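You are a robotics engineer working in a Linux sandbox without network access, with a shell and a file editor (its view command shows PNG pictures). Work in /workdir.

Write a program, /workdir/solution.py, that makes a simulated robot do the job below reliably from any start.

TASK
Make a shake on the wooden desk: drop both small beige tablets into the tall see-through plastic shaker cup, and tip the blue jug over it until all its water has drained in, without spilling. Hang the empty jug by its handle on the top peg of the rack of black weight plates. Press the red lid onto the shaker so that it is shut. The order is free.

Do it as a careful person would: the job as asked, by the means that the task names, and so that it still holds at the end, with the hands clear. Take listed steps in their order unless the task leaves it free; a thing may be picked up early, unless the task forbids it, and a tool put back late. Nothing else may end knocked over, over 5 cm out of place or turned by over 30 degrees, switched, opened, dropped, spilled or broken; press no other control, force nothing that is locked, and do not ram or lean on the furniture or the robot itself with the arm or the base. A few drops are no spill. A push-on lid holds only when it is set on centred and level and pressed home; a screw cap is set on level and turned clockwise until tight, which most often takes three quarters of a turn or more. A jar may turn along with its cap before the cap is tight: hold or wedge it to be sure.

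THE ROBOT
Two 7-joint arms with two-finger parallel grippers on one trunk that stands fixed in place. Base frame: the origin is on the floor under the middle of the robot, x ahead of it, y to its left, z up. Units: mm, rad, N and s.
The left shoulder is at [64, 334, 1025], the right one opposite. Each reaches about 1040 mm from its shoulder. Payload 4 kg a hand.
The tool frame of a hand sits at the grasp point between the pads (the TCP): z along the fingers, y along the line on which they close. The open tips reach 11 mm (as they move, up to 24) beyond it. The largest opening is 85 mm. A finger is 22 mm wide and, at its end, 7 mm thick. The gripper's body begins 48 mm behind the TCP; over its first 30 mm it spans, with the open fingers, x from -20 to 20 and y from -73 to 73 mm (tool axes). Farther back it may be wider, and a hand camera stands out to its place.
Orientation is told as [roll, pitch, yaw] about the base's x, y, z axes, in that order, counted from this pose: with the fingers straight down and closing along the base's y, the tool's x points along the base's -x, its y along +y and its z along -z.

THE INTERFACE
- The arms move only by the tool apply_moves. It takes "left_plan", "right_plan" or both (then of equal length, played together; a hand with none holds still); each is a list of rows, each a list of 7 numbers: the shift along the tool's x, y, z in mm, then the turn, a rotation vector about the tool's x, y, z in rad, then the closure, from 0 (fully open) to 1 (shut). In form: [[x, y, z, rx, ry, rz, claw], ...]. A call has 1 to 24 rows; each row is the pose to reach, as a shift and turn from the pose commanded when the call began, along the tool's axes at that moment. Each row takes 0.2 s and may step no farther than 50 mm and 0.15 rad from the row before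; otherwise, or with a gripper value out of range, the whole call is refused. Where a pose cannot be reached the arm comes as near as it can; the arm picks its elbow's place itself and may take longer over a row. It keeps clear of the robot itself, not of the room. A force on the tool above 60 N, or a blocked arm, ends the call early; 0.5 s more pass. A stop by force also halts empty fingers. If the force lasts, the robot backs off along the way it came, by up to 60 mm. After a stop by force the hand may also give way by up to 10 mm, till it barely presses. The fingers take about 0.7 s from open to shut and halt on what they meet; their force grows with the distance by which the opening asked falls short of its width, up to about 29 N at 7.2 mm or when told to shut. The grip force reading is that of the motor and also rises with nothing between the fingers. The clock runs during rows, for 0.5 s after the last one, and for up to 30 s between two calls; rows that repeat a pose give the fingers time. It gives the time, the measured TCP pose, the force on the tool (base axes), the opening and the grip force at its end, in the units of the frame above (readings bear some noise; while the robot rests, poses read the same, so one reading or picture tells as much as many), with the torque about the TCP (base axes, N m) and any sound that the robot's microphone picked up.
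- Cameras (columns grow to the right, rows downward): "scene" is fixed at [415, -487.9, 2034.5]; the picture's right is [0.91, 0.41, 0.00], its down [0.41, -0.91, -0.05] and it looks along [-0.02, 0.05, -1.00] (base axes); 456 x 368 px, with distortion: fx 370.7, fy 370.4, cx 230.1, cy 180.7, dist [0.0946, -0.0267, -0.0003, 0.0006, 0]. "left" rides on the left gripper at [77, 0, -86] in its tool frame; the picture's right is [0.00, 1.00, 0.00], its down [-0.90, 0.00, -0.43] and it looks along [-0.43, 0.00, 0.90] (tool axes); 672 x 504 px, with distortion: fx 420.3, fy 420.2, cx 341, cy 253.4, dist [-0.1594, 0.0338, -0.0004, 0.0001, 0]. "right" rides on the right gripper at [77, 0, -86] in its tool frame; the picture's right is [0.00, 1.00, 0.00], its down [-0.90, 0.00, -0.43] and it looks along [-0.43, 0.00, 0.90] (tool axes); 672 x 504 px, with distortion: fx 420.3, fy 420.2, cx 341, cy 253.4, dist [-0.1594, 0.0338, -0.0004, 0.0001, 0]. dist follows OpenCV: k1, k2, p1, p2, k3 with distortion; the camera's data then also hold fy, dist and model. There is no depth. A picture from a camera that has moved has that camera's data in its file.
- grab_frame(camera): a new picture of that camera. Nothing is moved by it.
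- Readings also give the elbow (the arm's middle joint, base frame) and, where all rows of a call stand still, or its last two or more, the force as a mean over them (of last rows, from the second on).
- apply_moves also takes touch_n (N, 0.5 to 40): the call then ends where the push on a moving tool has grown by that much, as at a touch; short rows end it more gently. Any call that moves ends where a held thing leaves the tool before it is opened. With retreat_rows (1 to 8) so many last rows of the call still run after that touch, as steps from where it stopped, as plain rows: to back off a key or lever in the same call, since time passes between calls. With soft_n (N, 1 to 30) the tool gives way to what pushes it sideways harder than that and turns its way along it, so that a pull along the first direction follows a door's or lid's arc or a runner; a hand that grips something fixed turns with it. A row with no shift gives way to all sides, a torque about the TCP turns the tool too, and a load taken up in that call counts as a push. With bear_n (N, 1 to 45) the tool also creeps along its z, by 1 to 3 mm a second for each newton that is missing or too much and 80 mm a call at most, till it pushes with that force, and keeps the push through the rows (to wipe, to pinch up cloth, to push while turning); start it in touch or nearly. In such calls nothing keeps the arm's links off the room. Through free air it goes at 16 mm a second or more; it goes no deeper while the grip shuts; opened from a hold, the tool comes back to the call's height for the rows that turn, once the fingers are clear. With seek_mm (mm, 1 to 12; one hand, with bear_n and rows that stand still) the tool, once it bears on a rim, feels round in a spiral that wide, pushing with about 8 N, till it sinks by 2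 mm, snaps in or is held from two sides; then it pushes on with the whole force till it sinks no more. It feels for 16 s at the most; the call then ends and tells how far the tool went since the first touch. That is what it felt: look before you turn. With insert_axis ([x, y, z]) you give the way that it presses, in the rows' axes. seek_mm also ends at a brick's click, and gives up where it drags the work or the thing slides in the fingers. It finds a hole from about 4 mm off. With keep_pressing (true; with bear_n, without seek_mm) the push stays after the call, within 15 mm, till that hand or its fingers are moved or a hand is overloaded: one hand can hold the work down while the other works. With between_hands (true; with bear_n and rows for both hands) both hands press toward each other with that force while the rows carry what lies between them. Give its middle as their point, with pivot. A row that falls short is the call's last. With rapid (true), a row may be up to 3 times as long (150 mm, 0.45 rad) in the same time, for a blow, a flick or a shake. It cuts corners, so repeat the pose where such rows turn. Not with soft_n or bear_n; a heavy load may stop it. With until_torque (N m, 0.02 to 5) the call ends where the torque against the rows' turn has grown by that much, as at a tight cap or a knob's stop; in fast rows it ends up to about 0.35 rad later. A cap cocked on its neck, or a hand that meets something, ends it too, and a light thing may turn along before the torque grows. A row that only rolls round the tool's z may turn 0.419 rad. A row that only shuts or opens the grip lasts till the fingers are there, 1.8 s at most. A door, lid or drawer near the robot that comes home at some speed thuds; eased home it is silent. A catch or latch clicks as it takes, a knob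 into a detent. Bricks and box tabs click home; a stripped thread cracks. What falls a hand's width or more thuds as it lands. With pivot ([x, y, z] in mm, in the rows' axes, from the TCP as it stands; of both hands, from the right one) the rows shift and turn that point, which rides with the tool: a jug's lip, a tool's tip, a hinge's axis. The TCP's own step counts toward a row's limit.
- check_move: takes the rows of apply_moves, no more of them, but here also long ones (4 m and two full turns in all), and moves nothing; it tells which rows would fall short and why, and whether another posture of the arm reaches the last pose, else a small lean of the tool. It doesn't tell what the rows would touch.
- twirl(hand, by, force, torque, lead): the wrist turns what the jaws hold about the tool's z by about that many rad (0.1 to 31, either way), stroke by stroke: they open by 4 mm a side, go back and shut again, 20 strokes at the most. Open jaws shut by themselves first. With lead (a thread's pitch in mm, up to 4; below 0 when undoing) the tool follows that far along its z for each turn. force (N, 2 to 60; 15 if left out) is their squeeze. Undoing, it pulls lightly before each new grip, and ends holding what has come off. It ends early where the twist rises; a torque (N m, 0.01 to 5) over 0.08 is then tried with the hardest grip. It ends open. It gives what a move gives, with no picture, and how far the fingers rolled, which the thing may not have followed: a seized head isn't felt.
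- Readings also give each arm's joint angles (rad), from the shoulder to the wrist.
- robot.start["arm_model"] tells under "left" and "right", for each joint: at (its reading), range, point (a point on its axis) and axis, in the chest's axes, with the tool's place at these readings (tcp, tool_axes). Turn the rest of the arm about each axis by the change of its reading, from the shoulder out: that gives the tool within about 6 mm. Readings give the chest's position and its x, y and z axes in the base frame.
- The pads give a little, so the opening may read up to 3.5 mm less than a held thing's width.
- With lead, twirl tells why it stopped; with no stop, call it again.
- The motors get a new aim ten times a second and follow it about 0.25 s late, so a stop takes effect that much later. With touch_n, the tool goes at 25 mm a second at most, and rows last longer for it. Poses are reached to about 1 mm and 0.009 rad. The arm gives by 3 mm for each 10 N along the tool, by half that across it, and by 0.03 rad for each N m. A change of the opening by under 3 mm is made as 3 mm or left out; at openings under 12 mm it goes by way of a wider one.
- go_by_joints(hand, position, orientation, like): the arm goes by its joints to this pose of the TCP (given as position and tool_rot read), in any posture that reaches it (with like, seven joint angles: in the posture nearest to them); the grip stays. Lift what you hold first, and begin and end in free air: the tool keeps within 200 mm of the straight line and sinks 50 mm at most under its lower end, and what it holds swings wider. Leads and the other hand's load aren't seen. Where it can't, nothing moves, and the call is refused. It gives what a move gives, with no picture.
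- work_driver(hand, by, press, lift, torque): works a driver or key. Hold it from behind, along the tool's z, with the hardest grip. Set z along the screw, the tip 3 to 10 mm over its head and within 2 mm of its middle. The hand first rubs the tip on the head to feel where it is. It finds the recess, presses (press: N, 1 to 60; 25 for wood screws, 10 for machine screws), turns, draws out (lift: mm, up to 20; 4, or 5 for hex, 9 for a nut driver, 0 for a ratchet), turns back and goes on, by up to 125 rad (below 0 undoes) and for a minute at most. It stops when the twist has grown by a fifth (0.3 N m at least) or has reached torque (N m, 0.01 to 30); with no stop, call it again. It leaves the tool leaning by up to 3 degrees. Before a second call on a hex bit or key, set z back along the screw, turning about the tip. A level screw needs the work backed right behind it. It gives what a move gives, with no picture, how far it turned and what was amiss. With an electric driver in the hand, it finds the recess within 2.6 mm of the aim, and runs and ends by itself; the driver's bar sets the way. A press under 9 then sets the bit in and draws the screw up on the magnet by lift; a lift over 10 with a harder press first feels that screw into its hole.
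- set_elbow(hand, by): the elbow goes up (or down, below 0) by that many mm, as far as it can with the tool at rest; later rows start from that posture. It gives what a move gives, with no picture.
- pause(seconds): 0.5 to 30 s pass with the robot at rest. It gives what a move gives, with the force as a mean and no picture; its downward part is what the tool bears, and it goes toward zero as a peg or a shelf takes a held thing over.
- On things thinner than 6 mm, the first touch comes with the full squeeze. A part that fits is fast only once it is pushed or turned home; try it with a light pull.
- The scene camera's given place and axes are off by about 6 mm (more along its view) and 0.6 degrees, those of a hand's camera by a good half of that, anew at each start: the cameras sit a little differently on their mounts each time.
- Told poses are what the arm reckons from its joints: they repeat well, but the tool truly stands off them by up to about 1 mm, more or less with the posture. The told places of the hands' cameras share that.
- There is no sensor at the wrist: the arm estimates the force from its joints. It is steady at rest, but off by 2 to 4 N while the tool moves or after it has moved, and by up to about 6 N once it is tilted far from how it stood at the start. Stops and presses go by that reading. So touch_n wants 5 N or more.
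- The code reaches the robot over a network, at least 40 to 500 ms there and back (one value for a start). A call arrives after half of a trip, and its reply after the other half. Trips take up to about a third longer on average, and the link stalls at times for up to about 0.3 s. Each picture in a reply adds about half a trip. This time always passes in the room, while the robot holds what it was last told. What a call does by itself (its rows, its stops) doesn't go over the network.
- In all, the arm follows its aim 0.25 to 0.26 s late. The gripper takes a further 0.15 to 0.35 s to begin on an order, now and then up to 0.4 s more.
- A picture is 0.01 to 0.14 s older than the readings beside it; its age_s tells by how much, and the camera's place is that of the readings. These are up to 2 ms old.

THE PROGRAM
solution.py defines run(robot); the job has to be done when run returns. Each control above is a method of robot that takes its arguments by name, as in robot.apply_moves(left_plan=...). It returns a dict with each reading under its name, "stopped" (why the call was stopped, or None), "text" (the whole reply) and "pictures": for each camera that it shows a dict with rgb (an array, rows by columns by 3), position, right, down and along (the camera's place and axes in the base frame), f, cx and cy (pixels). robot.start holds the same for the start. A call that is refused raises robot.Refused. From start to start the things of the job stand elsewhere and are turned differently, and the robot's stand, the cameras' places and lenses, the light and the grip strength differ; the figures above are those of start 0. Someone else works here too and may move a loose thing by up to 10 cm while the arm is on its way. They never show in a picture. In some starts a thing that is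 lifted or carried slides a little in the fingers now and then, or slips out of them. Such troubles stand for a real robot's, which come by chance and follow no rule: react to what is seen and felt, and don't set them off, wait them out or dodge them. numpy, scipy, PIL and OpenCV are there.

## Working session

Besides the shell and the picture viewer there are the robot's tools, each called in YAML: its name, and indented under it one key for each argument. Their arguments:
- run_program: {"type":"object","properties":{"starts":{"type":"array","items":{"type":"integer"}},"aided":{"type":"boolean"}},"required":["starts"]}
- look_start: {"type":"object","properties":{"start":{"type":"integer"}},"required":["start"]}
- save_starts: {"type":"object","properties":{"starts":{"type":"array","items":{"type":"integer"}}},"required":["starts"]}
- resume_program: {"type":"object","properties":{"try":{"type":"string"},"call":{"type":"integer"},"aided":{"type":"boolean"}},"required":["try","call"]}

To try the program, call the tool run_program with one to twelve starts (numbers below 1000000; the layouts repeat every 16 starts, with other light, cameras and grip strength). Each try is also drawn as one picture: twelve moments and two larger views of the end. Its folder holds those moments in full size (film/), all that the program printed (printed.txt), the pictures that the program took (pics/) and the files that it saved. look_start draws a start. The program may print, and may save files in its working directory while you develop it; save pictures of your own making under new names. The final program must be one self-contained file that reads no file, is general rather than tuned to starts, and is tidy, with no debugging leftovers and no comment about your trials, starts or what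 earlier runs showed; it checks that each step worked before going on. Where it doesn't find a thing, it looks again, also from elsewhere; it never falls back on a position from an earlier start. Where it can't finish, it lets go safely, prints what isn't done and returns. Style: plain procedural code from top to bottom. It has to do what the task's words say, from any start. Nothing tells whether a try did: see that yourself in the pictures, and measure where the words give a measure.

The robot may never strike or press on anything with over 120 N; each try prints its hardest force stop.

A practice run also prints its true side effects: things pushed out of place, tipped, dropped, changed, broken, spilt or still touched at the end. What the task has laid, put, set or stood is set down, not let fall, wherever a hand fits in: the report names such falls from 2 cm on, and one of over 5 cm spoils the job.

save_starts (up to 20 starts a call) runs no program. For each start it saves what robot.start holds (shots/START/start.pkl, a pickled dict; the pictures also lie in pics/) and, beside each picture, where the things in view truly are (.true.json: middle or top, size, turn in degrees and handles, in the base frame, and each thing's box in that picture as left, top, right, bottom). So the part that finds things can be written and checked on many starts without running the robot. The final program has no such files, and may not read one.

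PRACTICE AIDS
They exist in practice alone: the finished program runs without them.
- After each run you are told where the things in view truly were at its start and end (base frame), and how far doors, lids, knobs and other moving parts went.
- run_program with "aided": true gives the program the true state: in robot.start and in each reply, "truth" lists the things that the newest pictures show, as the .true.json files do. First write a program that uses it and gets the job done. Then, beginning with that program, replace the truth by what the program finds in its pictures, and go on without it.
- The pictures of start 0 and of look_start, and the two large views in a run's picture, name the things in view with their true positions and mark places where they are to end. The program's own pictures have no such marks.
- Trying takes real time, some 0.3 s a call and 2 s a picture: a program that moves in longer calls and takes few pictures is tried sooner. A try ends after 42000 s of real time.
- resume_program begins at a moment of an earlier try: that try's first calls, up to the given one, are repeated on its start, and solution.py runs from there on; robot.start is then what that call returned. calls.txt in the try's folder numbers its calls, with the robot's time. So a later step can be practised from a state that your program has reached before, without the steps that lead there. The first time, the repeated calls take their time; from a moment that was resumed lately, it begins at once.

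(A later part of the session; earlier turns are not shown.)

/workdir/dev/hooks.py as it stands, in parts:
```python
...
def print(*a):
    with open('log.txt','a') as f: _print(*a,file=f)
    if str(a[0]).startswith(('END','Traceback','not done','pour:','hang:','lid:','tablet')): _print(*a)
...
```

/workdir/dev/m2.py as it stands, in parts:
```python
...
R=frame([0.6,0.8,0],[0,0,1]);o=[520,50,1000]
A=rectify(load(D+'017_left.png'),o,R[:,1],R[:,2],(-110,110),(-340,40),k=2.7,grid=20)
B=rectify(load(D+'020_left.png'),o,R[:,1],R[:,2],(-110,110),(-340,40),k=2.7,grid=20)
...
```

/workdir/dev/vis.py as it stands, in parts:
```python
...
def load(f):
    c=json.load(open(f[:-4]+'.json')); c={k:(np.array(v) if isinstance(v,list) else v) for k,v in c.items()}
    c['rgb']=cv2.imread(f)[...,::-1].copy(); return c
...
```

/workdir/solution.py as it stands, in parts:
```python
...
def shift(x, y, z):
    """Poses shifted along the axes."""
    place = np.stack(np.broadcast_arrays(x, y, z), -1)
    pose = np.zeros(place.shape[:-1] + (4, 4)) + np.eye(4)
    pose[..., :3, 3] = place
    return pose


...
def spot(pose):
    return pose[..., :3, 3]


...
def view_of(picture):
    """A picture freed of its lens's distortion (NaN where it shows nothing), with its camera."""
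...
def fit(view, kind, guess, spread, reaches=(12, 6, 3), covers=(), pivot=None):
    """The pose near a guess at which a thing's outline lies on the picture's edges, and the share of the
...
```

View /tmp/a.png

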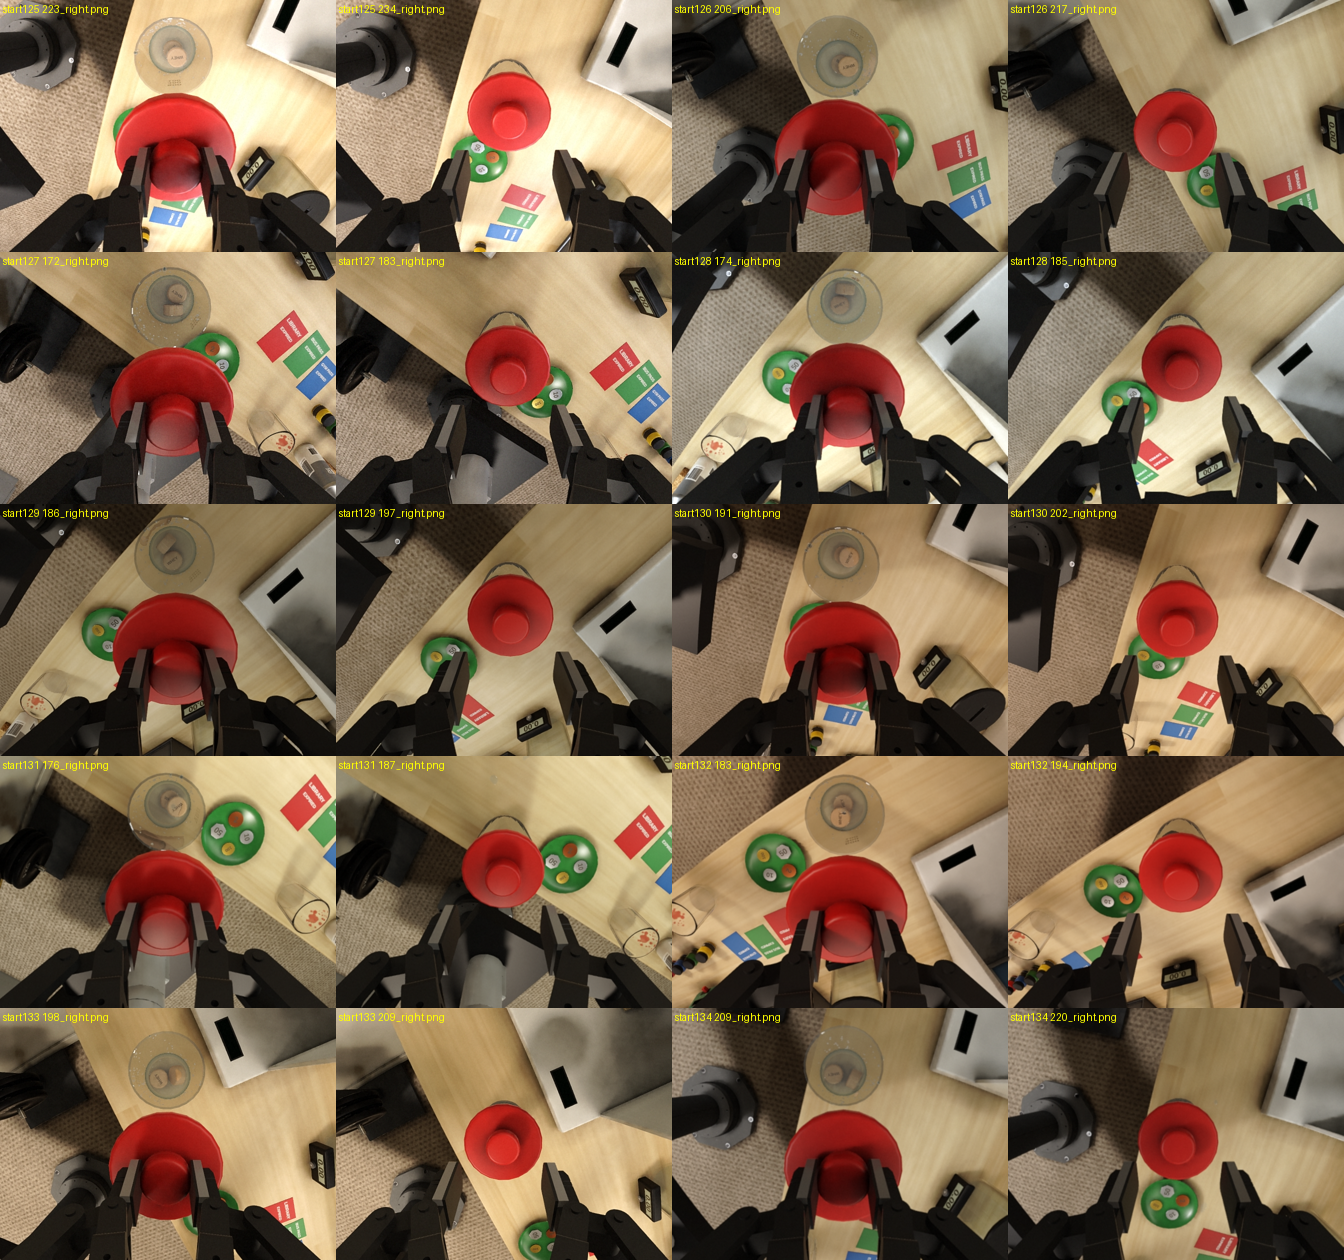

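```bash
cd /workdir && cat > /tmp/z.py <<'EOF'
import glob,json,numpy as np,cv2
from PIL import Image,ImageDraw
S=[125,126,127,128,129,130,131,132,133,134]
sheet=Image.new('RGB',(1350,1080))
for i,s in enumerate(S):
    ps=sorted(glob.glob(f'runs/036_start{s}/pics/*.png'))
    im=Image.open(ps[-4]).convert('RGB').crop((270,45,410,185)).resize((270,270),Image.LANCZOS); ImageDraw.Draw(im).text((3,3),str(s),fill=(255,0,0))
    sheet.paste(im,(i%5*270,i//5*270))
    # last picture looking steeply down on the blue jug
    best=None
    for p in ps[3:]:
        j=json.load(open(p[:-4]+'.json')); a=np.array(Image.open(p).convert('RGB')).astype(int)
        m=(a[...,2]>a[...,0]+25)&(a[...,2]>a[...,1]+10)
        if m[150:,200:480].sum()>14000 and j['along'][2]<-0.75 and j['position'][2]>1050 and j['position'][2]<1400 and (best is None or int(p.split('/')[-1][:3])-best[1]<40 or True): best=(p,int(p.split('/')[-1][:3])); 
    print(s,best)
    if best:
        im=Image.open(best[0]).convert('RGB').crop((140,80,540,480)).resize((270,270),Image.LANCZOS); ImageDraw.Draw(im).text((3,3),f'{s} {best[1]}',fill=(255,255,0))
        sheet.paste(im,(i%5*270,540+i//5*270))
sheet.save('/tmp/a.png')
EOF
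python3 /tmp/z.py
```

```text
125 ('runs/036_start125/pics/200_right.png', 200)
126 ('runs/036_start126/pics/150_right.png', 150)
127 ('runs/036_start127/pics/112_right.png', 112)
128 ('runs/036_start128/pics/116_right.png', 116)
129 ('runs/036_start129/pics/118_right.png', 118)
130 ('runs/036_start130/pics/128_right.png', 128)
131 ('runs/036_start131/pics/116_right.png', 116)
132 ('runs/036_start132/pics/159_right.png', 159)
133 ('runs/036_start133/pics/077_right.png', 77)
134 ('runs/036_start134/pics/143_right.png', 143)
```

View /tmp/a.png

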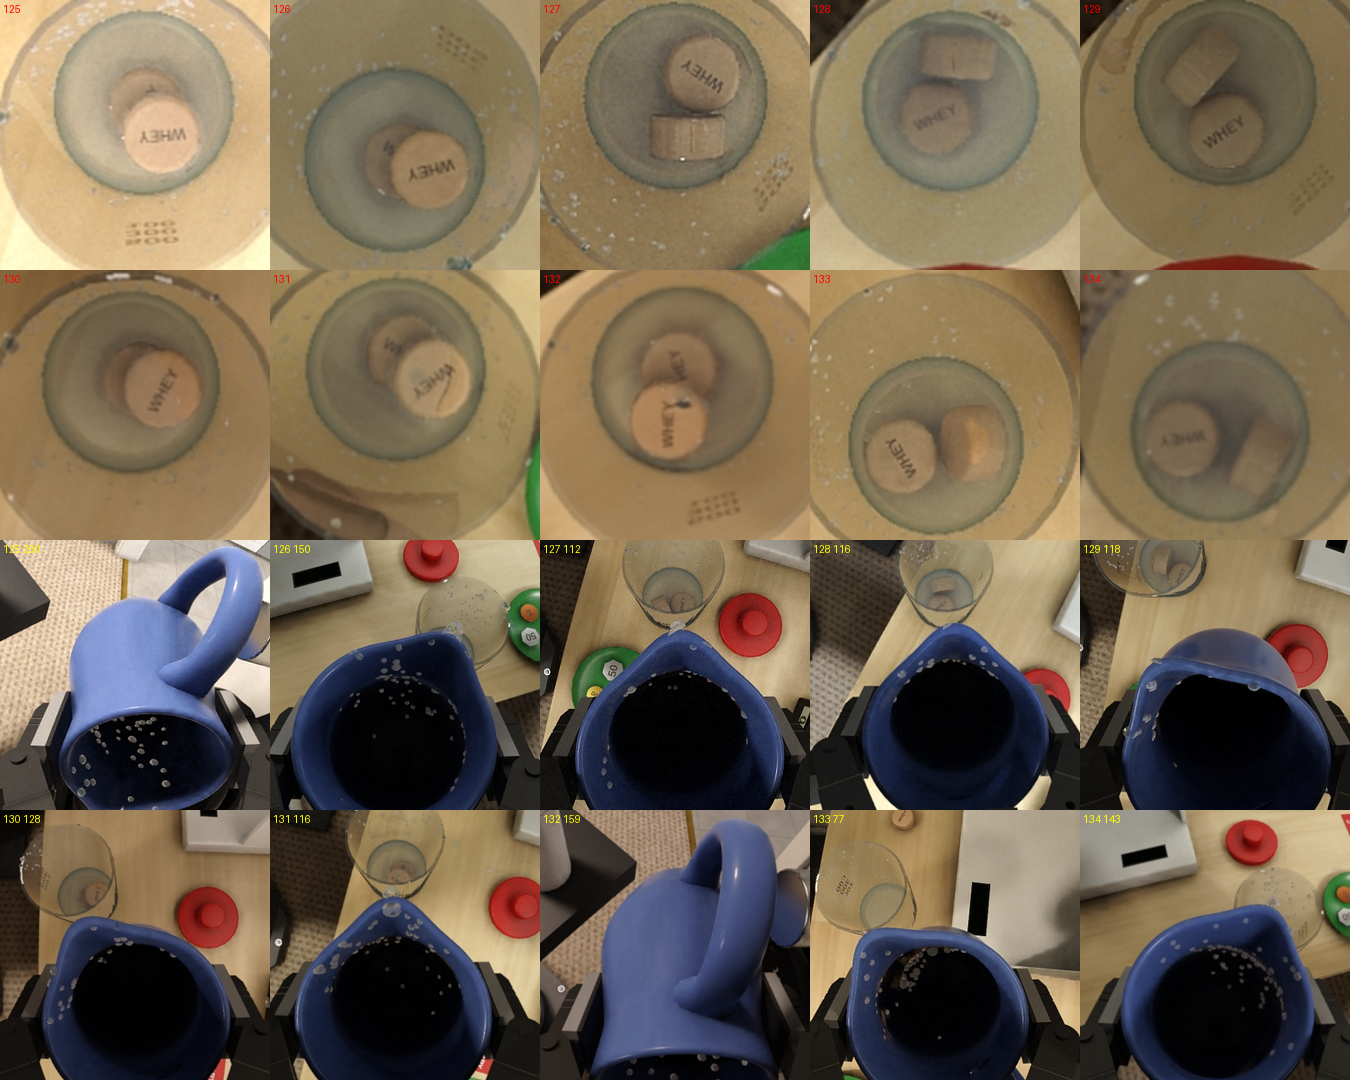

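```bash
cd /workdir && for s in 129 131 133; do ls runs/036_start$s/pics | grep png | tr '\n' ' ' | sed 's/_right.png/r/g;s/_left.png/l/g'; echo; done; cat > /tmp/z.py <<'EOF'
import glob,json,numpy as np,cv2
from PIL import Image,ImageDraw
cups={129:(335,-644),131:(219,-648)}
sheet=Image.new('RGB',(1400,1120)); row=0
for s,(x,y) in cups.items():
    out=[]
    for p in sorted(glob.glob(f'runs/036_start{s}/pics/*.png'))[3:]:
        j=json.load(open(p[:-4]+'.json')); d=np.array([x,y,850])-j['position']; z=d@j['along']
        if z<100 or z>480: continue
        f=j.get('f',j.get('fx')); u=j['cx']+f*(d@j['right'])/z; v=j['cy']+f*(d@j['down'])/z; r=f*85/z
        if 60<u<610 and 50<v<260: out.append((p,(int(u-r),int(v-r),int(u+r),int(v+r))))
    idx=np.linspace(0,len(out)-1,10).round().astype(int)
    for k,i in enumerate(idx):
        p,b=out[i]; im=Image.open(p).convert('RGB').crop(b).resize((280,280),Image.LANCZOS); ImageDraw.Draw(im).text((3,3),f'{s} '+p.split('/')[-1],fill=(255,0,0))
        sheet.paste(im,(k%5*280,(row+k//5)*280))
    row+=2
sheet.save('/tmp/a.png')
EOF
python3 /tmp/z.py
```

```text
000l 000r 000_scene.png 004l 011r 014r 018r 022r 025r 031r 038r 043r 047r 050r 055r 061r 070r 074r 076r 080r 082r 084r 087r 089r 090r 091r 094r 096r 098r 101r 103r 105r 108r 110r 113r 118r 121r 124r 129r 136r 140r 142r 145r 148r 160r 162r 169r 175r 178r 180r 183r 186r 187r 189r 197r 
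000l 000r 000_scene.png 004l 011r 015r 018r 022r 026r 028r 035r 041r 046r 050r 053r 058r 064r 069r 073r 075r 079r 081r 084r 086r 088r 089r 090r 093r 095r 097r 100r 102r 104r 107r 109r 113r 116r 121r 123r 129r 135r 138r 140r 144r 146r 150r 152r 159r 163r 167r 169r 172r 176r 177r 179r 187r 
000l 000r 000_scene.png 006l 009l 011l 014l 023r 027r 031r 033r 037r 040r 042r 045r 047r 048r 049r 052r 054r 057r 059r 062r 064r 067r 069r 073r 077r 081r 083r 089r 097r 100r 103r 106r 108r 118r 121r 128r 134r 137r 139r 144r 147r 150r 155r 161r 165r 169r 171r 175r 181r 187r 190r 192r 195r 198r 199r 201r 209r 
```

View /tmp/a.png

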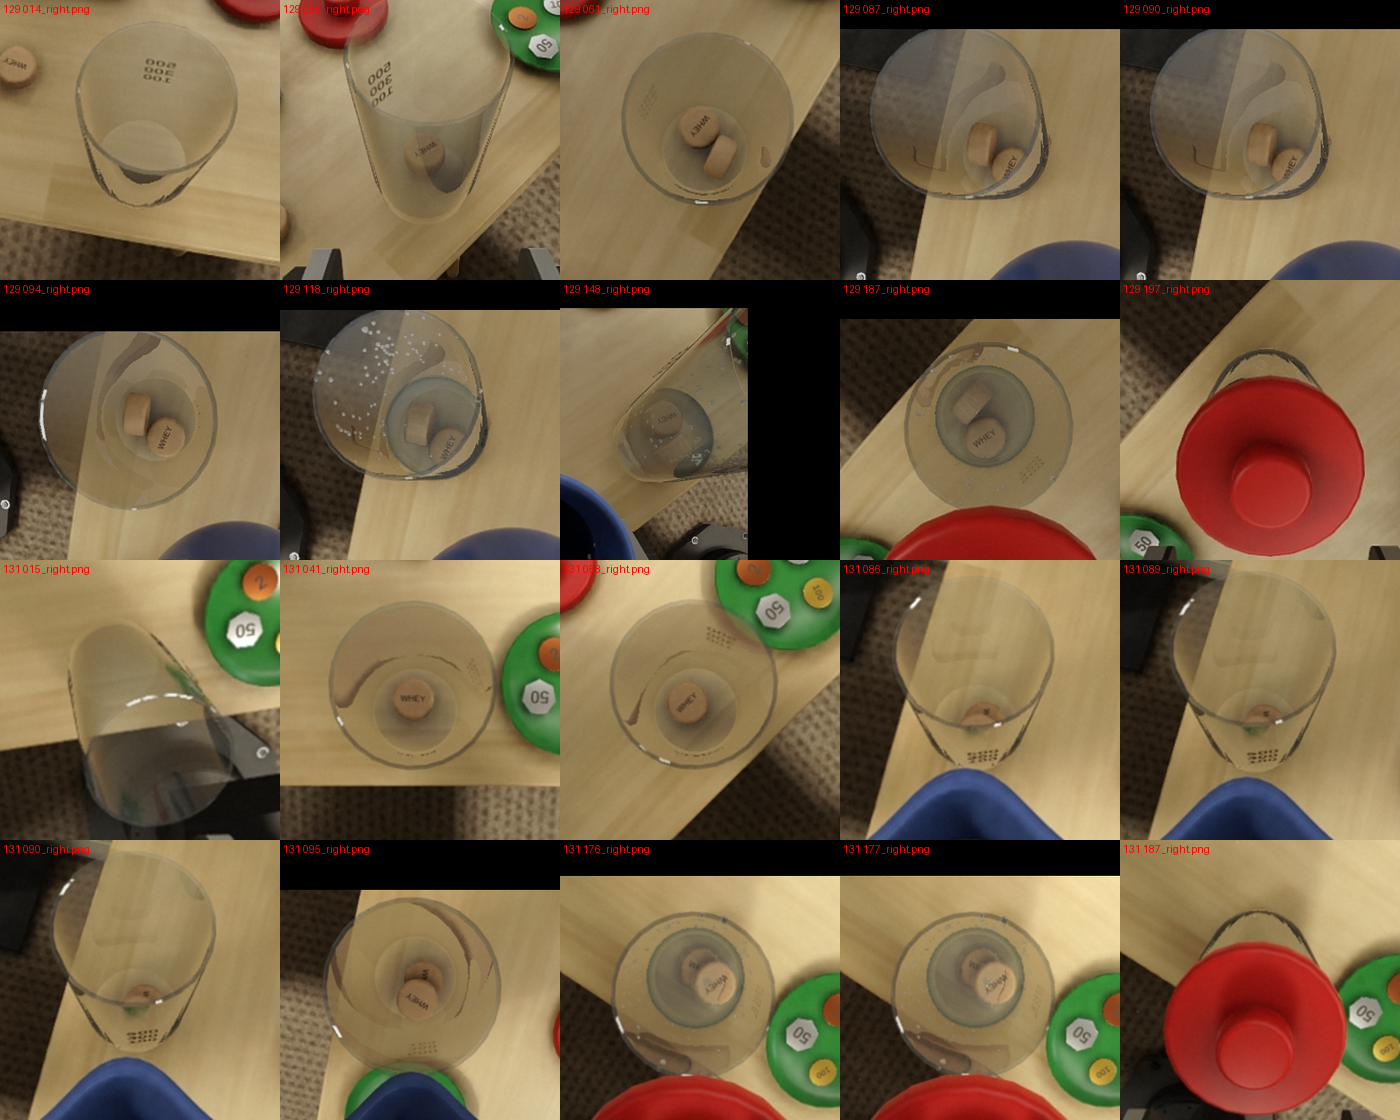

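```bash
cd /workdir && cat > /tmp/z.py <<'EOF'
from PIL import Image,ImageDraw
import numpy as np
sheet=Image.new('RGB',(1344,1008))
for k,n in enumerate([40,48,62,67,69,73,77,83,97,100,106,108]):
    a=np.array(Image.open(f'runs/036_start133/pics/{n:03d}_right.png').convert('RGB'))/255
    im=Image.fromarray((a**0.7*255).astype('uint8')).crop((100,20,580,500)).resize((336,336),Image.LANCZOS); ImageDraw.Draw(im).text((3,3),str(n),fill=(255,0,0))
    sheet.paste(im,(k%4*336,k//4*336))
sheet.save('/tmp/a.png')
EOF
python3 /tmp/z.py; grep -n "def water_seen" -A16 solution.py
```

```text
1207:def water_seen(view):
1208-    """Whether the held jug's neck shows grey water. Empty, it is blue or black inside."""
1209-    neck, across = view["tool"] @ inverse(STATE["held"][view["hand"]][1]) @ shift(0, 0, 78), np.arange(-15, 16.0)
1210-    inside = np.nan_to_num(flattened(view, neck, across, across))
1211-    return ((inside[..., 0] > 25) & ~tints(inside)[2]).mean() > 0.5
1212-
1213-
1214-def has_slid(grip, shifted=6.5, turned=10):
1215-    """Whether a grip is no longer the one that the way was planned for."""
1216-    change = inverse(STATE["planned grip"]) @ grip
1217-    return np.linalg.norm(spot(change)) > shifted or np.linalg.norm(rotvec_of(change)) > turned * DEG
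1218-
1219-
1220-def firm_grip(view):
1221-    """The grip on the load, which must not have slid."""
1222-    grip = measure_grip(view)
1223-    if has_slid(grip):
```

View /tmp/a.png

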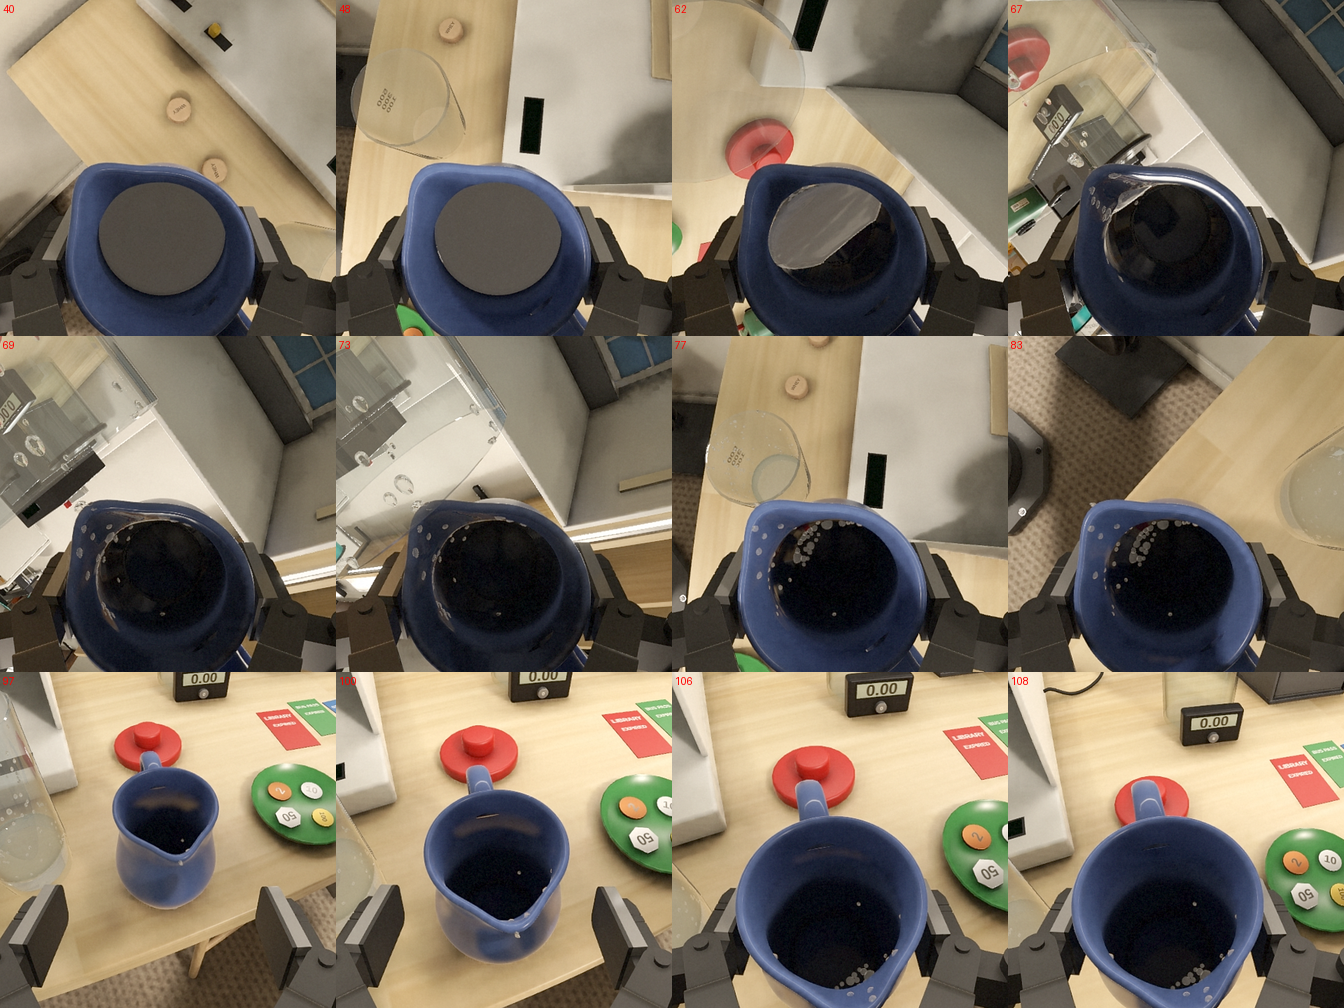

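```bash
cd /workdir && grep -n "^def view_of" -A12 solution.py; grep -n "^def fit" -A30 solution.py; cat runs/036_start125/pics/234_right.json | head -c 700
```

```text
683:def view_of(picture):
684-    """A picture freed of its lens's distortion (NaN where it shows nothing), with its camera."""
685-    lens = np.array([[picture["f"], 0, picture["cx"]], [0, picture.get("fy", picture["f"]), picture["cy"]], [0, 0, 1]])
686-    plain = lens + [[0, 0, 50], [0, 0, 40], [0, 0, 0]]
687-    rows, columns = picture["rgb"].shape[:2]
688-    maps = cv2.initUndistortRectifyMap(lens, np.array(picture.get("dist", np.zeros(5)), float), None, plain,
689-                                       (columns + 100, rows + 80), cv2.CV_32FC1)
690-    pose = np.eye(4)
691-    pose[:3] = np.transpose([picture[key] for key in ("right", "down", "along", "position")])
692-    rgb = cv2.remap(picture["rgb"].astype(np.float32), *maps, cv2.INTER_CUBIC, borderValue=(np.nan,) * 3)
693-    return {"rgb": rgb, "lens": plain, "pose": pose, "covers": []}
694-
695-
761:def fit(view, kind, guess, spread, reaches=(12, 6, 3), covers=(), pivot=None):
762-    """The pose near a guess at which a thing's outline lies on the picture's edges, and the share of the
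763-    outline that does. The spread tells how far each of the six freedoms may plausibly be off (mm and
764-    degrees), in the thing's own axes or in those of a pivot."""
765-    pieces, colour, least = LOOKS[kind]
766-    spread = np.array(spread, float)
767-    pivot = guess if pivot is None else pivot
768-    free, pose, from_pivot = np.zeros(6), guess, inverse(pivot) @ guess
769-
770-    def moved(free):
771-        return pivot @ pose_of(free[:3] * spread[:3], free[3:] * spread[3:] * DEG) @ from_pivot
772-
773-    def misses(free):
774-        return ((pixels(view, carried(moved(free), own)) - found) * outward).sum(1)[strength > least]
775-
776-    for reach in reaches:
777-        points, outward = outline(view, placed(pose, pieces), covers)
778-        if len(points) < 20:
779-            return guess, 0.0
780-        own = carried(inverse(pose), points)
781-        found, strength = edges_near(view, points, outward, colour, reach)
782-        for _ in range(6):
783-            miss = misses(free)
784-            slope = np.stack([(misses(free + step) - miss) * 1000 for step in np.eye(6) / 1000], 1)
785-            weighted = slope.T * 0.2 / (1 + (3 * miss / reach) ** 2) ** 2
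786-            free = free - np.linalg.solve(weighted @ slope + np.eye(6), weighted @ miss + free)
787-        pose = moved(free)
788-    return pose, (np.abs(misses(free)) < 1.5).sum() / len(points)
789-
790-
791-# ---------------------------------------------------------------- how the things look
{"position": [691.7, -218.1, 1125.7], "right": [0.9063, -0.4225, 0.0035], "down": [-0.3831, -0.8179, 0.4293], "along": [-0.1786, -0.3904, -0.9031], "f": 420.3, "cx": 341.0, "cy": 253.4, "fy": 420.2, "dist": [-0.1594, 0.0338, -0.0004, 0.0001, 0], "model": "radial", "age_s": 0.041}
```

run_program:
  starts: [135,136,137,138,139,140]
  aided: false

```text
start 135: the program ran to its end; ended at 428 s after 204 calls; force stops 0; side effects: none; picture: runs/037_start135/film.png
truly, at the start (base frame, mm): whey tablet middle [749.0, -173.0, 788.0], turned 15.0 degrees; shaker top [680.0, -225.0, 788.0], turned -141.0 degrees; whey tablet middle [953.0, 154.0, 788.0], turned -21.0 degrees; milk jug middle [829.0, -80.0, 830.0], turned -108.0 degrees; shaker cup middle [680.0, -225.0, 855.0], turned -141.0 degrees; plate tree top peg top [463.0, 435.0, 1132.0], turned -45.0 degrees; weight plate middle [493.0, 464.0, 1117.0], turned -45.0 degrees; weight plate middle [511.0, 483.0, 1117.0], turned -45.0 degrees
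truly, at the end (base frame, mm): shaker top [681.0, -225.0, 788.0], turned -141.0 degrees; milk jug middle [440.0, 412.0, 1081.0], turned 125.0 degrees; shaker cup middle [681.0, -225.0, 855.0], turned -141.0 degrees; plate tree top peg top [463.0, 435.0, 1132.0], turned -45.0 degrees; primer can button middle [290.0, -573.0, 933.0], slid to -0.0 (shut 0.0, open 4.0); weight plate middle [493.0, 464.0, 1117.0], turned -45.0 degrees; weight plate middle [511.0, 483.0, 1117.0], turned -45.0 degrees; primer can middle [290.0, -573.0, 851.0], turned 45.0 degrees; weight plate middle [487.0, 458.0, 897.0], turned -45.0 degrees; brush glass middle [403.0, -446.0, 822.0], turned 45.0 degrees; weight plate middle [509.0, 481.0, 897.0], turned -45.0 degrees; paint pot lid middle [410.0, -580.0, 819.0], turned -135.0 degrees; paint pot lid middle [375.0, -615.0, 819.0], turned -135.0 degrees; paint pot lid middle [339.0, -651.0, 819.0], turned -135.0 degrees; sanding block middle [191.0, -658.0, 795.0], turned 45.0 degrees; paint pot middle [410.0, -580.0, 796.0], turned -135.0 degrees
truly, parts that move: primer can button slides from 0 (shut) to 4 (open) mm: -0 at the start, -0 to -0 on the way, -0 at the end; spray booth lamp switch slides from 0 (shut) to 16 (open) mm: 0 at the start, 0 to 0 on the way, 0 at the end; spray booth fan switch slides from 0 (shut) to 16 (open) mm: 0 at the start, 0 to 0 on the way, 0 at the end; coin counter zero button slides from 0 (shut) to 2 (open) mm: -0 at the start, -0 to -0 on the way, -0 at the end; card shredder power switch slides from 0 (shut) to 16 (open) mm: 0 at the start, 0 to 0 on the way, 0 at the end
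hang: the arms find no way to take the jug

start 136: the program ran to its end; ended at 368 s after 173 calls; force stops 0; side effects: none; picture: runs/037_start136/film.png
truly, at the start (base frame, mm): whey tablet middle [394.0, -700.0, 788.0], turned 175.0 degrees; shaker top [298.0, -703.0, 788.0], turned 162.0 degrees; whey tablet middle [718.0, -604.0, 788.0], turned -160.0 degrees; milk jug middle [493.0, -624.0, 830.0], turned 3.0 degrees; shaker cup middle [298.0, -703.0, 855.0], turned 162.0 degrees; plate tree top peg top [585.0, -70.0, 1132.0], turned -90.0 degrees; weight plate middle [627.0, -70.0, 1117.0], turned -90.0 degrees; weight plate middle [653.0, -70.0, 1117.0], turned -90.0 degrees; weight plate middle [618.0, -70.0, 897.0], turned -90.0 degrees; weight plate middle [650.0, -70.0, 897.0], turned -90.0 degrees
truly, at the end (base frame, mm): shaker top [296.0, -701.0, 788.0], turned 162.0 degrees; whey tablet middle [289.0, -689.0, 796.0], turned 121.0 degrees; milk jug middle [553.0, -70.0, 1081.0], turned 90.0 degrees; shaker cup middle [296.0, -701.0, 855.0], turned 162.0 degrees; plate tree top peg top [585.0, -70.0, 1132.0], turned -90.0 degrees; shaker lid middle [296.0, -701.0, 947.0], turned -15.0 degrees; fifty pence coin middle [124.0, -660.0, 785.0], turned 0.0 degrees; pound coin middle [89.0, -646.0, 785.0], turned 70.0 degrees
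truly, parts that move: spray booth lamp switch slides from 0 (shut) to 16 (open) mm: 0 at the start, 0 to 0 on the way, 0 at the end; spray booth fan switch slides from 0 (shut) to 16 (open) mm: 0 at the start, 0 to 0 on the way, 0 at the end; coin counter zero button slides from 0 (shut) to 2 (open) mm: -0 at the start, -0 to -0 on the way, -0 at the end

start 137: the program ran to its end; ended at 326 s after 157 calls; force stops 0; side effects: none; picture: runs/037_start137/film.png
truly, at the start (base frame, mm): whey tablet middle [393.0, -661.0, 788.0], turned 68.0 degrees; shaker top [377.0, -745.0, 788.0], turned 157.0 degrees; whey tablet middle [687.0, -755.0, 788.0], turned -146.0 degrees; milk jug middle [498.0, -751.0, 830.0], turned 110.0 degrees; shaker cup middle [377.0, -745.0, 855.0], turned 157.0 degrees; plate tree top peg top [635.0, -120.0, 1132.0], turned -90.0 degrees; weight plate middle [677.0, -120.0, 1117.0], turned -90.0 degrees; weight plate middle [703.0, -120.0, 1117.0], turned -90.0 degrees; weight plate middle [668.0, -120.0, 897.0], turned -90.0 degrees
truly, at the end (base frame, mm): shaker top [378.0, -745.0, 788.0], turned 156.0 degrees; milk jug middle [601.0, -120.0, 1081.0], turned 90.0 degrees; shaker cup middle [378.0, -745.0, 855.0], turned 156.0 degrees; plate tree top peg top [635.0, -120.0, 1132.0], turned -90.0 degrees; shaker lid middle [378.0, -745.0, 947.0], turned -15.0 degrees
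truly, parts that move: spray booth lamp switch slides from 0 (shut) to 16 (open) mm: 0 at the start, 0 to 0 on the way, 0 at the end; spray booth fan switch slides from 0 (shut) to 16 (open) mm: 0 at the start, 0 to 0 on the way, 0 at the end; coin counter zero button slides from 0 (shut) to 2 (open) mm: -0 at the start, -0 to -0 on the way, -0 at the end

start 138: the program ran to its end; ended at 357 s after 164 calls; force stops 0; side effects: none; picture: runs/037_start138/film.png
truly, at the start (base frame, mm): whey tablet middle [430.0, -651.0, 788.0], turned 13.0 degrees; shaker top [332.0, -660.0, 788.0], turned 115.0 degrees; whey tablet middle [748.0, -651.0, 788.0], turned -144.0 degrees; milk jug middle [566.0, -699.0, 830.0], turned -8.0 degrees; shaker cup middle [332.0, -660.0, 855.0], turned 115.0 degrees; plate tree top peg top [635.0, -70.0, 1132.0], turned -90.0 degrees; weight plate middle [677.0, -70.0, 1117.0], turned -90.0 degrees; weight plate middle [703.0, -70.0, 1117.0], turned -90.0 degrees; weight plate middle [668.0, -70.0, 897.0], turned -90.0 degrees; weight plate middle [700.0, -70.0, 897.0], turned -90.0 degrees
truly, at the end (base frame, mm): whey tablet middle [322.0, -665.0, 796.0], turned -168.0 degrees; milk jug middle [601.0, -70.0, 1081.0], turned 89.0 degrees; shaker cup middle [333.0, -657.0, 855.0], turned 116.0 degrees; plate tree top peg top [635.0, -70.0, 1132.0], turned -90.0 degrees; shaker lid middle [333.0, -657.0, 947.0], turned -14.0 degrees; pound coin middle [139.0, -646.0, 785.0], turned 70.0 degrees; fifty pence coin middle [174.0, -660.0, 785.0], turned 0.0 degrees; coin dish middle [150.0, -670.0, 787.0], turned 0.0 degrees
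truly, parts that move: spray booth lamp switch slides from 0 (shut) to 16 (open) mm: 0 at the start, 0 to 0 on the way, 0 at the end; spray booth fan switch slides from 0 (shut) to 16 (open) mm: 0 at the start, 0 to 0 on the way, 0 at the end; coin counter zero button slides from 0 (shut) to 2 (open) mm: -0 at the start, -0 to -0 on the way, -0 at the end

start 139: the program ran to its end; ended at 377 s after 187 calls; force stops 0; side effects: none; picture: runs/037_start139/film.png
truly, at the start (base frame, mm): whey tablet middle [683.0, -192.0, 788.0], turned -137.0 degrees; shaker top [650.0, -289.0, 788.0], turned -46.0 degrees; whey tablet middle [962.0, 38.0, 788.0], turned -110.0 degrees; milk jug middle [823.0, -133.0, 830.0], turned -15.0 degrees; shaker cup middle [650.0, -289.0, 855.0], turned -46.0 degrees; plate tree top peg top [499.0, 399.0, 1132.0], turned -45.0 degrees; weight plate middle [528.0, 429.0, 1117.0], turned -45.0 degrees; weight plate middle [547.0, 447.0, 1117.0], turned -45.0 degrees
truly, at the end (base frame, mm): whey tablet middle [649.0, -298.0, 812.0], turned -147.0 degrees; shaker top [651.0, -288.0, 788.0], turned -46.0 degrees; whey tablet middle [646.0, -287.0, 796.0], turned -161.0 degrees; milk jug middle [465.0, 366.0, 1081.0], turned 125.0 degrees; shaker cup middle [651.0, -288.0, 855.0], turned -46.0 degrees; plate tree top peg top [499.0, 399.0, 1132.0], turned -45.0 degrees; weight plate middle [528.0, 429.0, 1117.0], turned -45.0 degrees; weight plate middle [547.0, 447.0, 1117.0], turned -45.0 degrees; primer can middle [325.0, -608.0, 851.0], turned 45.0 degrees; weight plate middle [522.0, 423.0, 897.0], turned -45.0 degrees; brush glass middle [438.0, -481.0, 822.0], turned 45.0 degrees; weight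 plate middle [545.0, 445.0, 897.0], turned -45.0 degrees; sanding block middle [226.0, -693.0, 795.0], turned 45.0 degrees; paint pot lid middle [445.0, -615.0, 819.0], turned -135.0 degrees; paint pot lid middle [410.0, -651.0, 819.0], turned -135.0 degrees
truly, parts that move: spray booth lamp switch slides from 0 (shut) to 16 (open) mm: 0 at the start, 0 to 0 on the way, 0 at the end; spray booth fan switch slides from 0 (shut) to 16 (open) mm: 0 at the start, 0 to 0 on the way, 0 at the end; coin counter zero button slides from 0 (shut) to 2 (open) mm: -0 at the start, -0 to -0 on the way, -0 at the end

start 140: the program ran to its end; ended at 454 s after 249 calls; force stops 0; side effects: none; picture: runs/037_start140/film.png
truly, at the start (base frame, mm): whey tablet middle [736.0, -137.0, 788.0], turned 120.0 degrees; shaker top [693.0, -212.0, 788.0], turned 141.0 degrees; whey tablet middle [1005.0, 150.0, 788.0], turned 129.0 degrees; milk jug middle [860.0, -44.0, 830.0], turned 129.0 degrees; shaker cup middle [693.0, -212.0, 855.0], turned 141.0 degrees; plate tree top peg top [534.0, 435.0, 1132.0], turned -45.0 degrees; weight plate middle [564.0, 464.0, 1117.0], turned -45.0 degrees; weight plate middle [582.0, 483.0, 1117.0], turned -45.0 degrees
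truly, at the end (base frame, mm): shaker top [697.0, -213.0, 788.0], turned 141.0 degrees; milk jug middle [501.0, 401.0, 1081.0], turned -44.0 degrees; shaker cup middle [697.0, -213.0, 855.0], turned 141.0 degrees; plate tree top peg top [534.0, 435.0, 1132.0], turned -45.0 degrees; primer can button middle [361.0, -573.0, 933.0], slid to -0.0 (shut 0.0, open 4.0); weight plate middle [564.0, 464.0, 1117.0], turned -45.0 degrees; primer can middle [361.0, -573.0, 851.0], turned 45.0 degrees; weight plate middle [582.0, 483.0, 1117.0], turned -45.0 degrees; brush glass middle [474.0, -446.0, 822.0], turned 45.0 degrees; weight plate middle [557.0, 458.0, 897.0], turned -45.0 degrees; sanding block middle [261.0, -658.0, 795.0], turned 45.0 degrees; paint pot lid middle [445.0, -615.0, 819.0], turned -135.0 degrees; paint pot lid middle [410.0, -651.0, 819.0], turned -135.0 degrees; weight plate middle [580.0, 481.0, 897.0], turned -45.0 degrees; paint pot lid middle [481.0, -580.0, 819.0], turned -135.0 degrees; paint pot lid middle [375.0, -686.0, 819.0], turned -135.0 degrees
truly, parts that move: primer can button slides from 0 (shut) to 4 (open) mm: -0 at the start, -0 to -0 on the way, -0 at the end; spray booth lamp switch slides from 0 (shut) to 16 (open) mm: 0 at the start, 0 to 0 on the way, 0 at the end; spray booth fan switch slides from 0 (shut) to 16 (open) mm: 0 at the start, 0 to 0 on the way, 0 at the end; coin counter zero button slides from 0 (shut) to 2 (open) mm: -0 at the start, -0 to -0 on the way, -0 at the end; card shredder power switch slides from 0 (shut) to 16 (open) mm: 0 at the start, 0 to 0 on the way, 0 at the end
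hang: the left arm found no way
```

```bash
cd /workdir && cmp solution.py runs/037_start140/solution.py && cmp solution.py runs/036_start125/solution.py && echo "same file" ; cat > /tmp/z.py <<'EOF'
import glob,json,sys,numpy as np
sys.path.insert(0,'/workdir'); sys.dont_write_bytecode=True
import solution as S
from PIL import Image,ImageDraw
cups={125:(660,-287),126:(681,-324),127:(222,-662),128:(318,-692),129:(335,-644),130:(242,-709),131:(218,-650),132:(600,-313),133:(754,-235),134:(678,-234),135:(681,-225),136:(296,-701),137:(378,-745),138:(333,-657),139:(651,-288),140:(697,-213)}
known={127,128,129,130,131,132,136,137,138}
sheet=Image.new('RGB',(1380,690))
for s,(x,y) in cups.items():
    ps=sorted(glob.glob(f'runs/03[67]_start{s}/pics/*.png'))
    if not ps: print(s,'no pictures'); continue
    j=json.load(open(ps[-1][:-4]+'.json')); j['rgb']=np.array(Image.open(ps[-1]).convert('RGB'))
    p,share=S.fit(S.view_of(j),'lid',S.shift(x,y,930),(6,6,10,0,0,0),(20,8,3))
    print(s,'truth lists lid at 947' if s in known else 'lid not listed        ','offset from seat',(S.spot(p)-(x,y,930)).round(1),'share %.2f'%share)
    if s<135: continue
    i=s-135
    im=Image.open(ps[-4]).convert('RGB').crop((255,30,425,200)).resize((230,230),Image.LANCZOS); ImageDraw.Draw(im).text((3,3),str(s),fill=(255,0,0)); sheet.paste(im,(i*230,0))
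    sheet.paste(Image.open(ps[-1]).convert('RGB').crop((160,60,520,420)).resize((230,230),Image.LANCZOS),(i*230,230))
    last=None
    for q in ps[3:]:
        a=np.array(Image.open(q).convert('RGB')).astype(int); m=(a[...,2]>a[...,0]+25)&(a[...,2]>a[...,1]+10)
        if m[100:,200:480].sum()>9000: last=q
    sheet.paste(Image.open(last).convert('RGB').crop((90,0,594,504)).resize((230,230),Image.LANCZOS),(i*230,460))
sheet.save('/tmp/a.png')
EOF
python3 /tmp/z.py; for s in 135 136 137 138 139 140; do echo "== $s: $(cat runs/037_start$s/printed.txt)"; done
```

```text
same file
125 lid not listed         offset from seat [ 2.6 -0.7  0.6] share 0.87
126 lid not listed         offset from seat [-0.9  3.7  6.5] share 0.89
127 truth lists lid at 947 offset from seat [-0.8 -0.8  4.1] share 0.93
128 truth lists lid at 947 offset from seat [ 1.5 -2.8 -8.8] share 0.93
129 truth lists lid at 947 offset from seat [ 4.5 -0.3  3.1] share 0.91
130 truth lists lid at 947 offset from seat [-3.7 -0.9 -3.8] share 0.90
131 truth lists lid at 947 offset from seat [ 3.3  2.8 -1.2] share 0.87
132 truth lists lid at 947 offset from seat [ 3.9 -4.3  3.1] share 0.87
133 lid not listed         offset from seat [-5.7  1.9 -3.8] share 0.92
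134 lid not listed         offset from seat [-1.5 -2.2  1.2] share 0.80
135 lid not listed         offset from seat [-0.9 -2.   6.3] share 0.87
136 truth lists lid at 947 offset from seat [-1.  -0.3 -2.2] share 0.88
137 truth lists lid at 947 offset from seat [ 0.3  0.8 -0.6] share 0.88
138 truth lists lid at 947 offset from seat [ 1.4  4.4 10.8] share 0.90
139 lid not listed         offset from seat [ 1.4 -3.9  7.2] share 0.87
140 lid not listed         offset from seat [ 0.8 -0.4 -1. ] share 0.89
== 135: hang: the arms find no way to take the jug
== 136: 
== 137: 
== 138: 
== 139: 
== 140: hang: the left arm found no way
```

View /tmp/a.png

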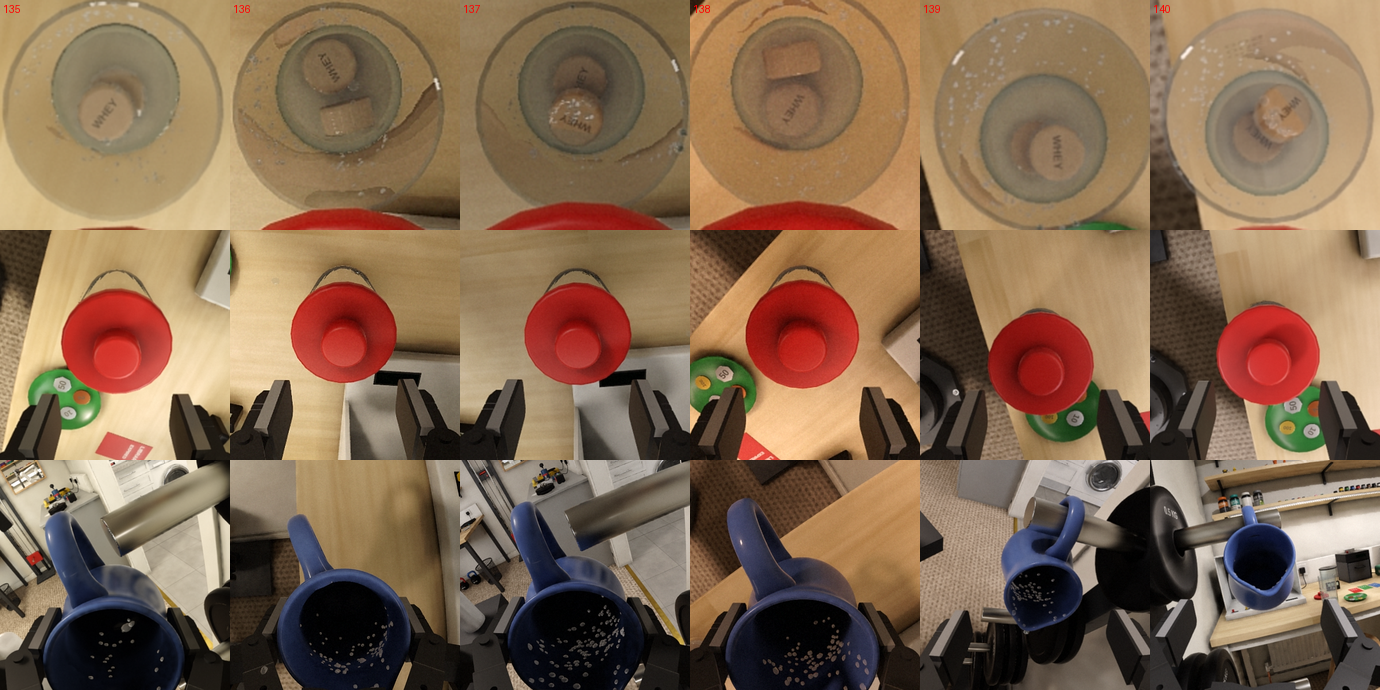

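```bash
cd /workdir && cat > /tmp/z.py <<'EOF'
import glob,json,sys,numpy as np
sys.path.insert(0,'/workdir'); sys.dont_write_bytecode=True
import solution as S
from PIL import Image
import cv2
known={127,128,129,130,131,132,136,137,138}
def lid(p,z):
    j=json.load(open(p[:-4]+'.json')); j['rgb']=np.array(Image.open(p).convert('RGB')); v=S.view_of(j)
    a=np.nan_to_num(v['rgb']); m=((a[...,0]>2*a[...,1])&(a[...,0]>70)).astype('uint8')
    n,_,st,c=cv2.connectedComponentsWithStats(m); k=1+np.argmax(st[1:,4])
    ray=v['pose'][:3,:3]@np.linalg.solve(v['lens'],[*c[k],1]); o=v['pose'][:3,3]; q=o+ray*(z+14-o[2])/ray[2]
    pose,share=S.fit(v,'lid',S.shift(q[0],q[1],z),(10,10,20,0,0,0),(25,12,6,3))
    return pose[2,3]-z,share,np.linalg.norm(S.spot(pose)-o)
for s in range(125,141):
    ps=sorted(glob.glob(f'runs/03[67]_start{s}/pics/*.png'))
    e=lid(ps[-1],930); d=lid(ps[-8],780)
    print(s,'listed seated' if s in known else 'not listed   ','lid over desk %.1f mm (shaker is 150)'%(150+e[0]-d[0]),'shares %.2f %.2f'%(e[1],d[1]),'distances %d %d'%(e[2],d[2]))
EOF
python3 /tmp/z.py; grep -nE "open\(|pickle|truth|aided|\.load|imwrite|time\.sleep" solution.py; grep -niE "#.*(start [0-9]|trial|earlier|debug|todo)" solution.py; python3 dev/lint.py solution.py
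```

```text
125 not listed    lid over desk 151.7 mm (shaker is 150) shares 0.87 0.91 distances 209 224
126 not listed    lid over desk 151.3 mm (shaker is 150) shares 0.91 0.86 distances 210 221
127 listed seated lid over desk 151.6 mm (shaker is 150) shares 0.89 0.84 distances 205 220
128 listed seated lid over desk 151.4 mm (shaker is 150) shares 0.88 0.86 distances 217 232
129 listed seated lid over desk 151.4 mm (shaker is 150) shares 0.84 0.87 distances 203 220
130 listed seated lid over desk 151.5 mm (shaker is 150) shares 0.90 0.84 distances 213 230
131 listed seated lid over desk 152.4 mm (shaker is 150) shares 0.91 0.75 distances 211 227
132 listed seated lid over desk 151.7 mm (shaker is 150) shares 0.85 0.80 distances 208 223
133 not listed    lid over desk 150.9 mm (shaker is 150) shares 0.90 0.91 distances 223 231
134 not listed    lid over desk 151.1 mm (shaker is 150) shares 0.82 0.87 distances 218 226
135 not listed    lid over desk 151.4 mm (shaker is 150) shares 0.81 0.86 distances 201 218
136 listed seated lid over desk 151.3 mm (shaker is 150) shares 0.91 0.83 distances 211 225
137 listed seated lid over desk 151.7 mm (shaker is 150) shares 0.87 0.86 distances 209 225
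138 listed seated lid over desk 151.4 mm (shaker is 150) shares 0.92 0.88 distances 197 213
139 not listed    lid over desk 151.5 mm (shaker is 150) shares 0.86 0.89 distances 211 221
140 not listed    lid over desk 151.6 mm (shaker is 150) shares 0.83 0.87 distances 216 228
unused global run
1892 lines
```

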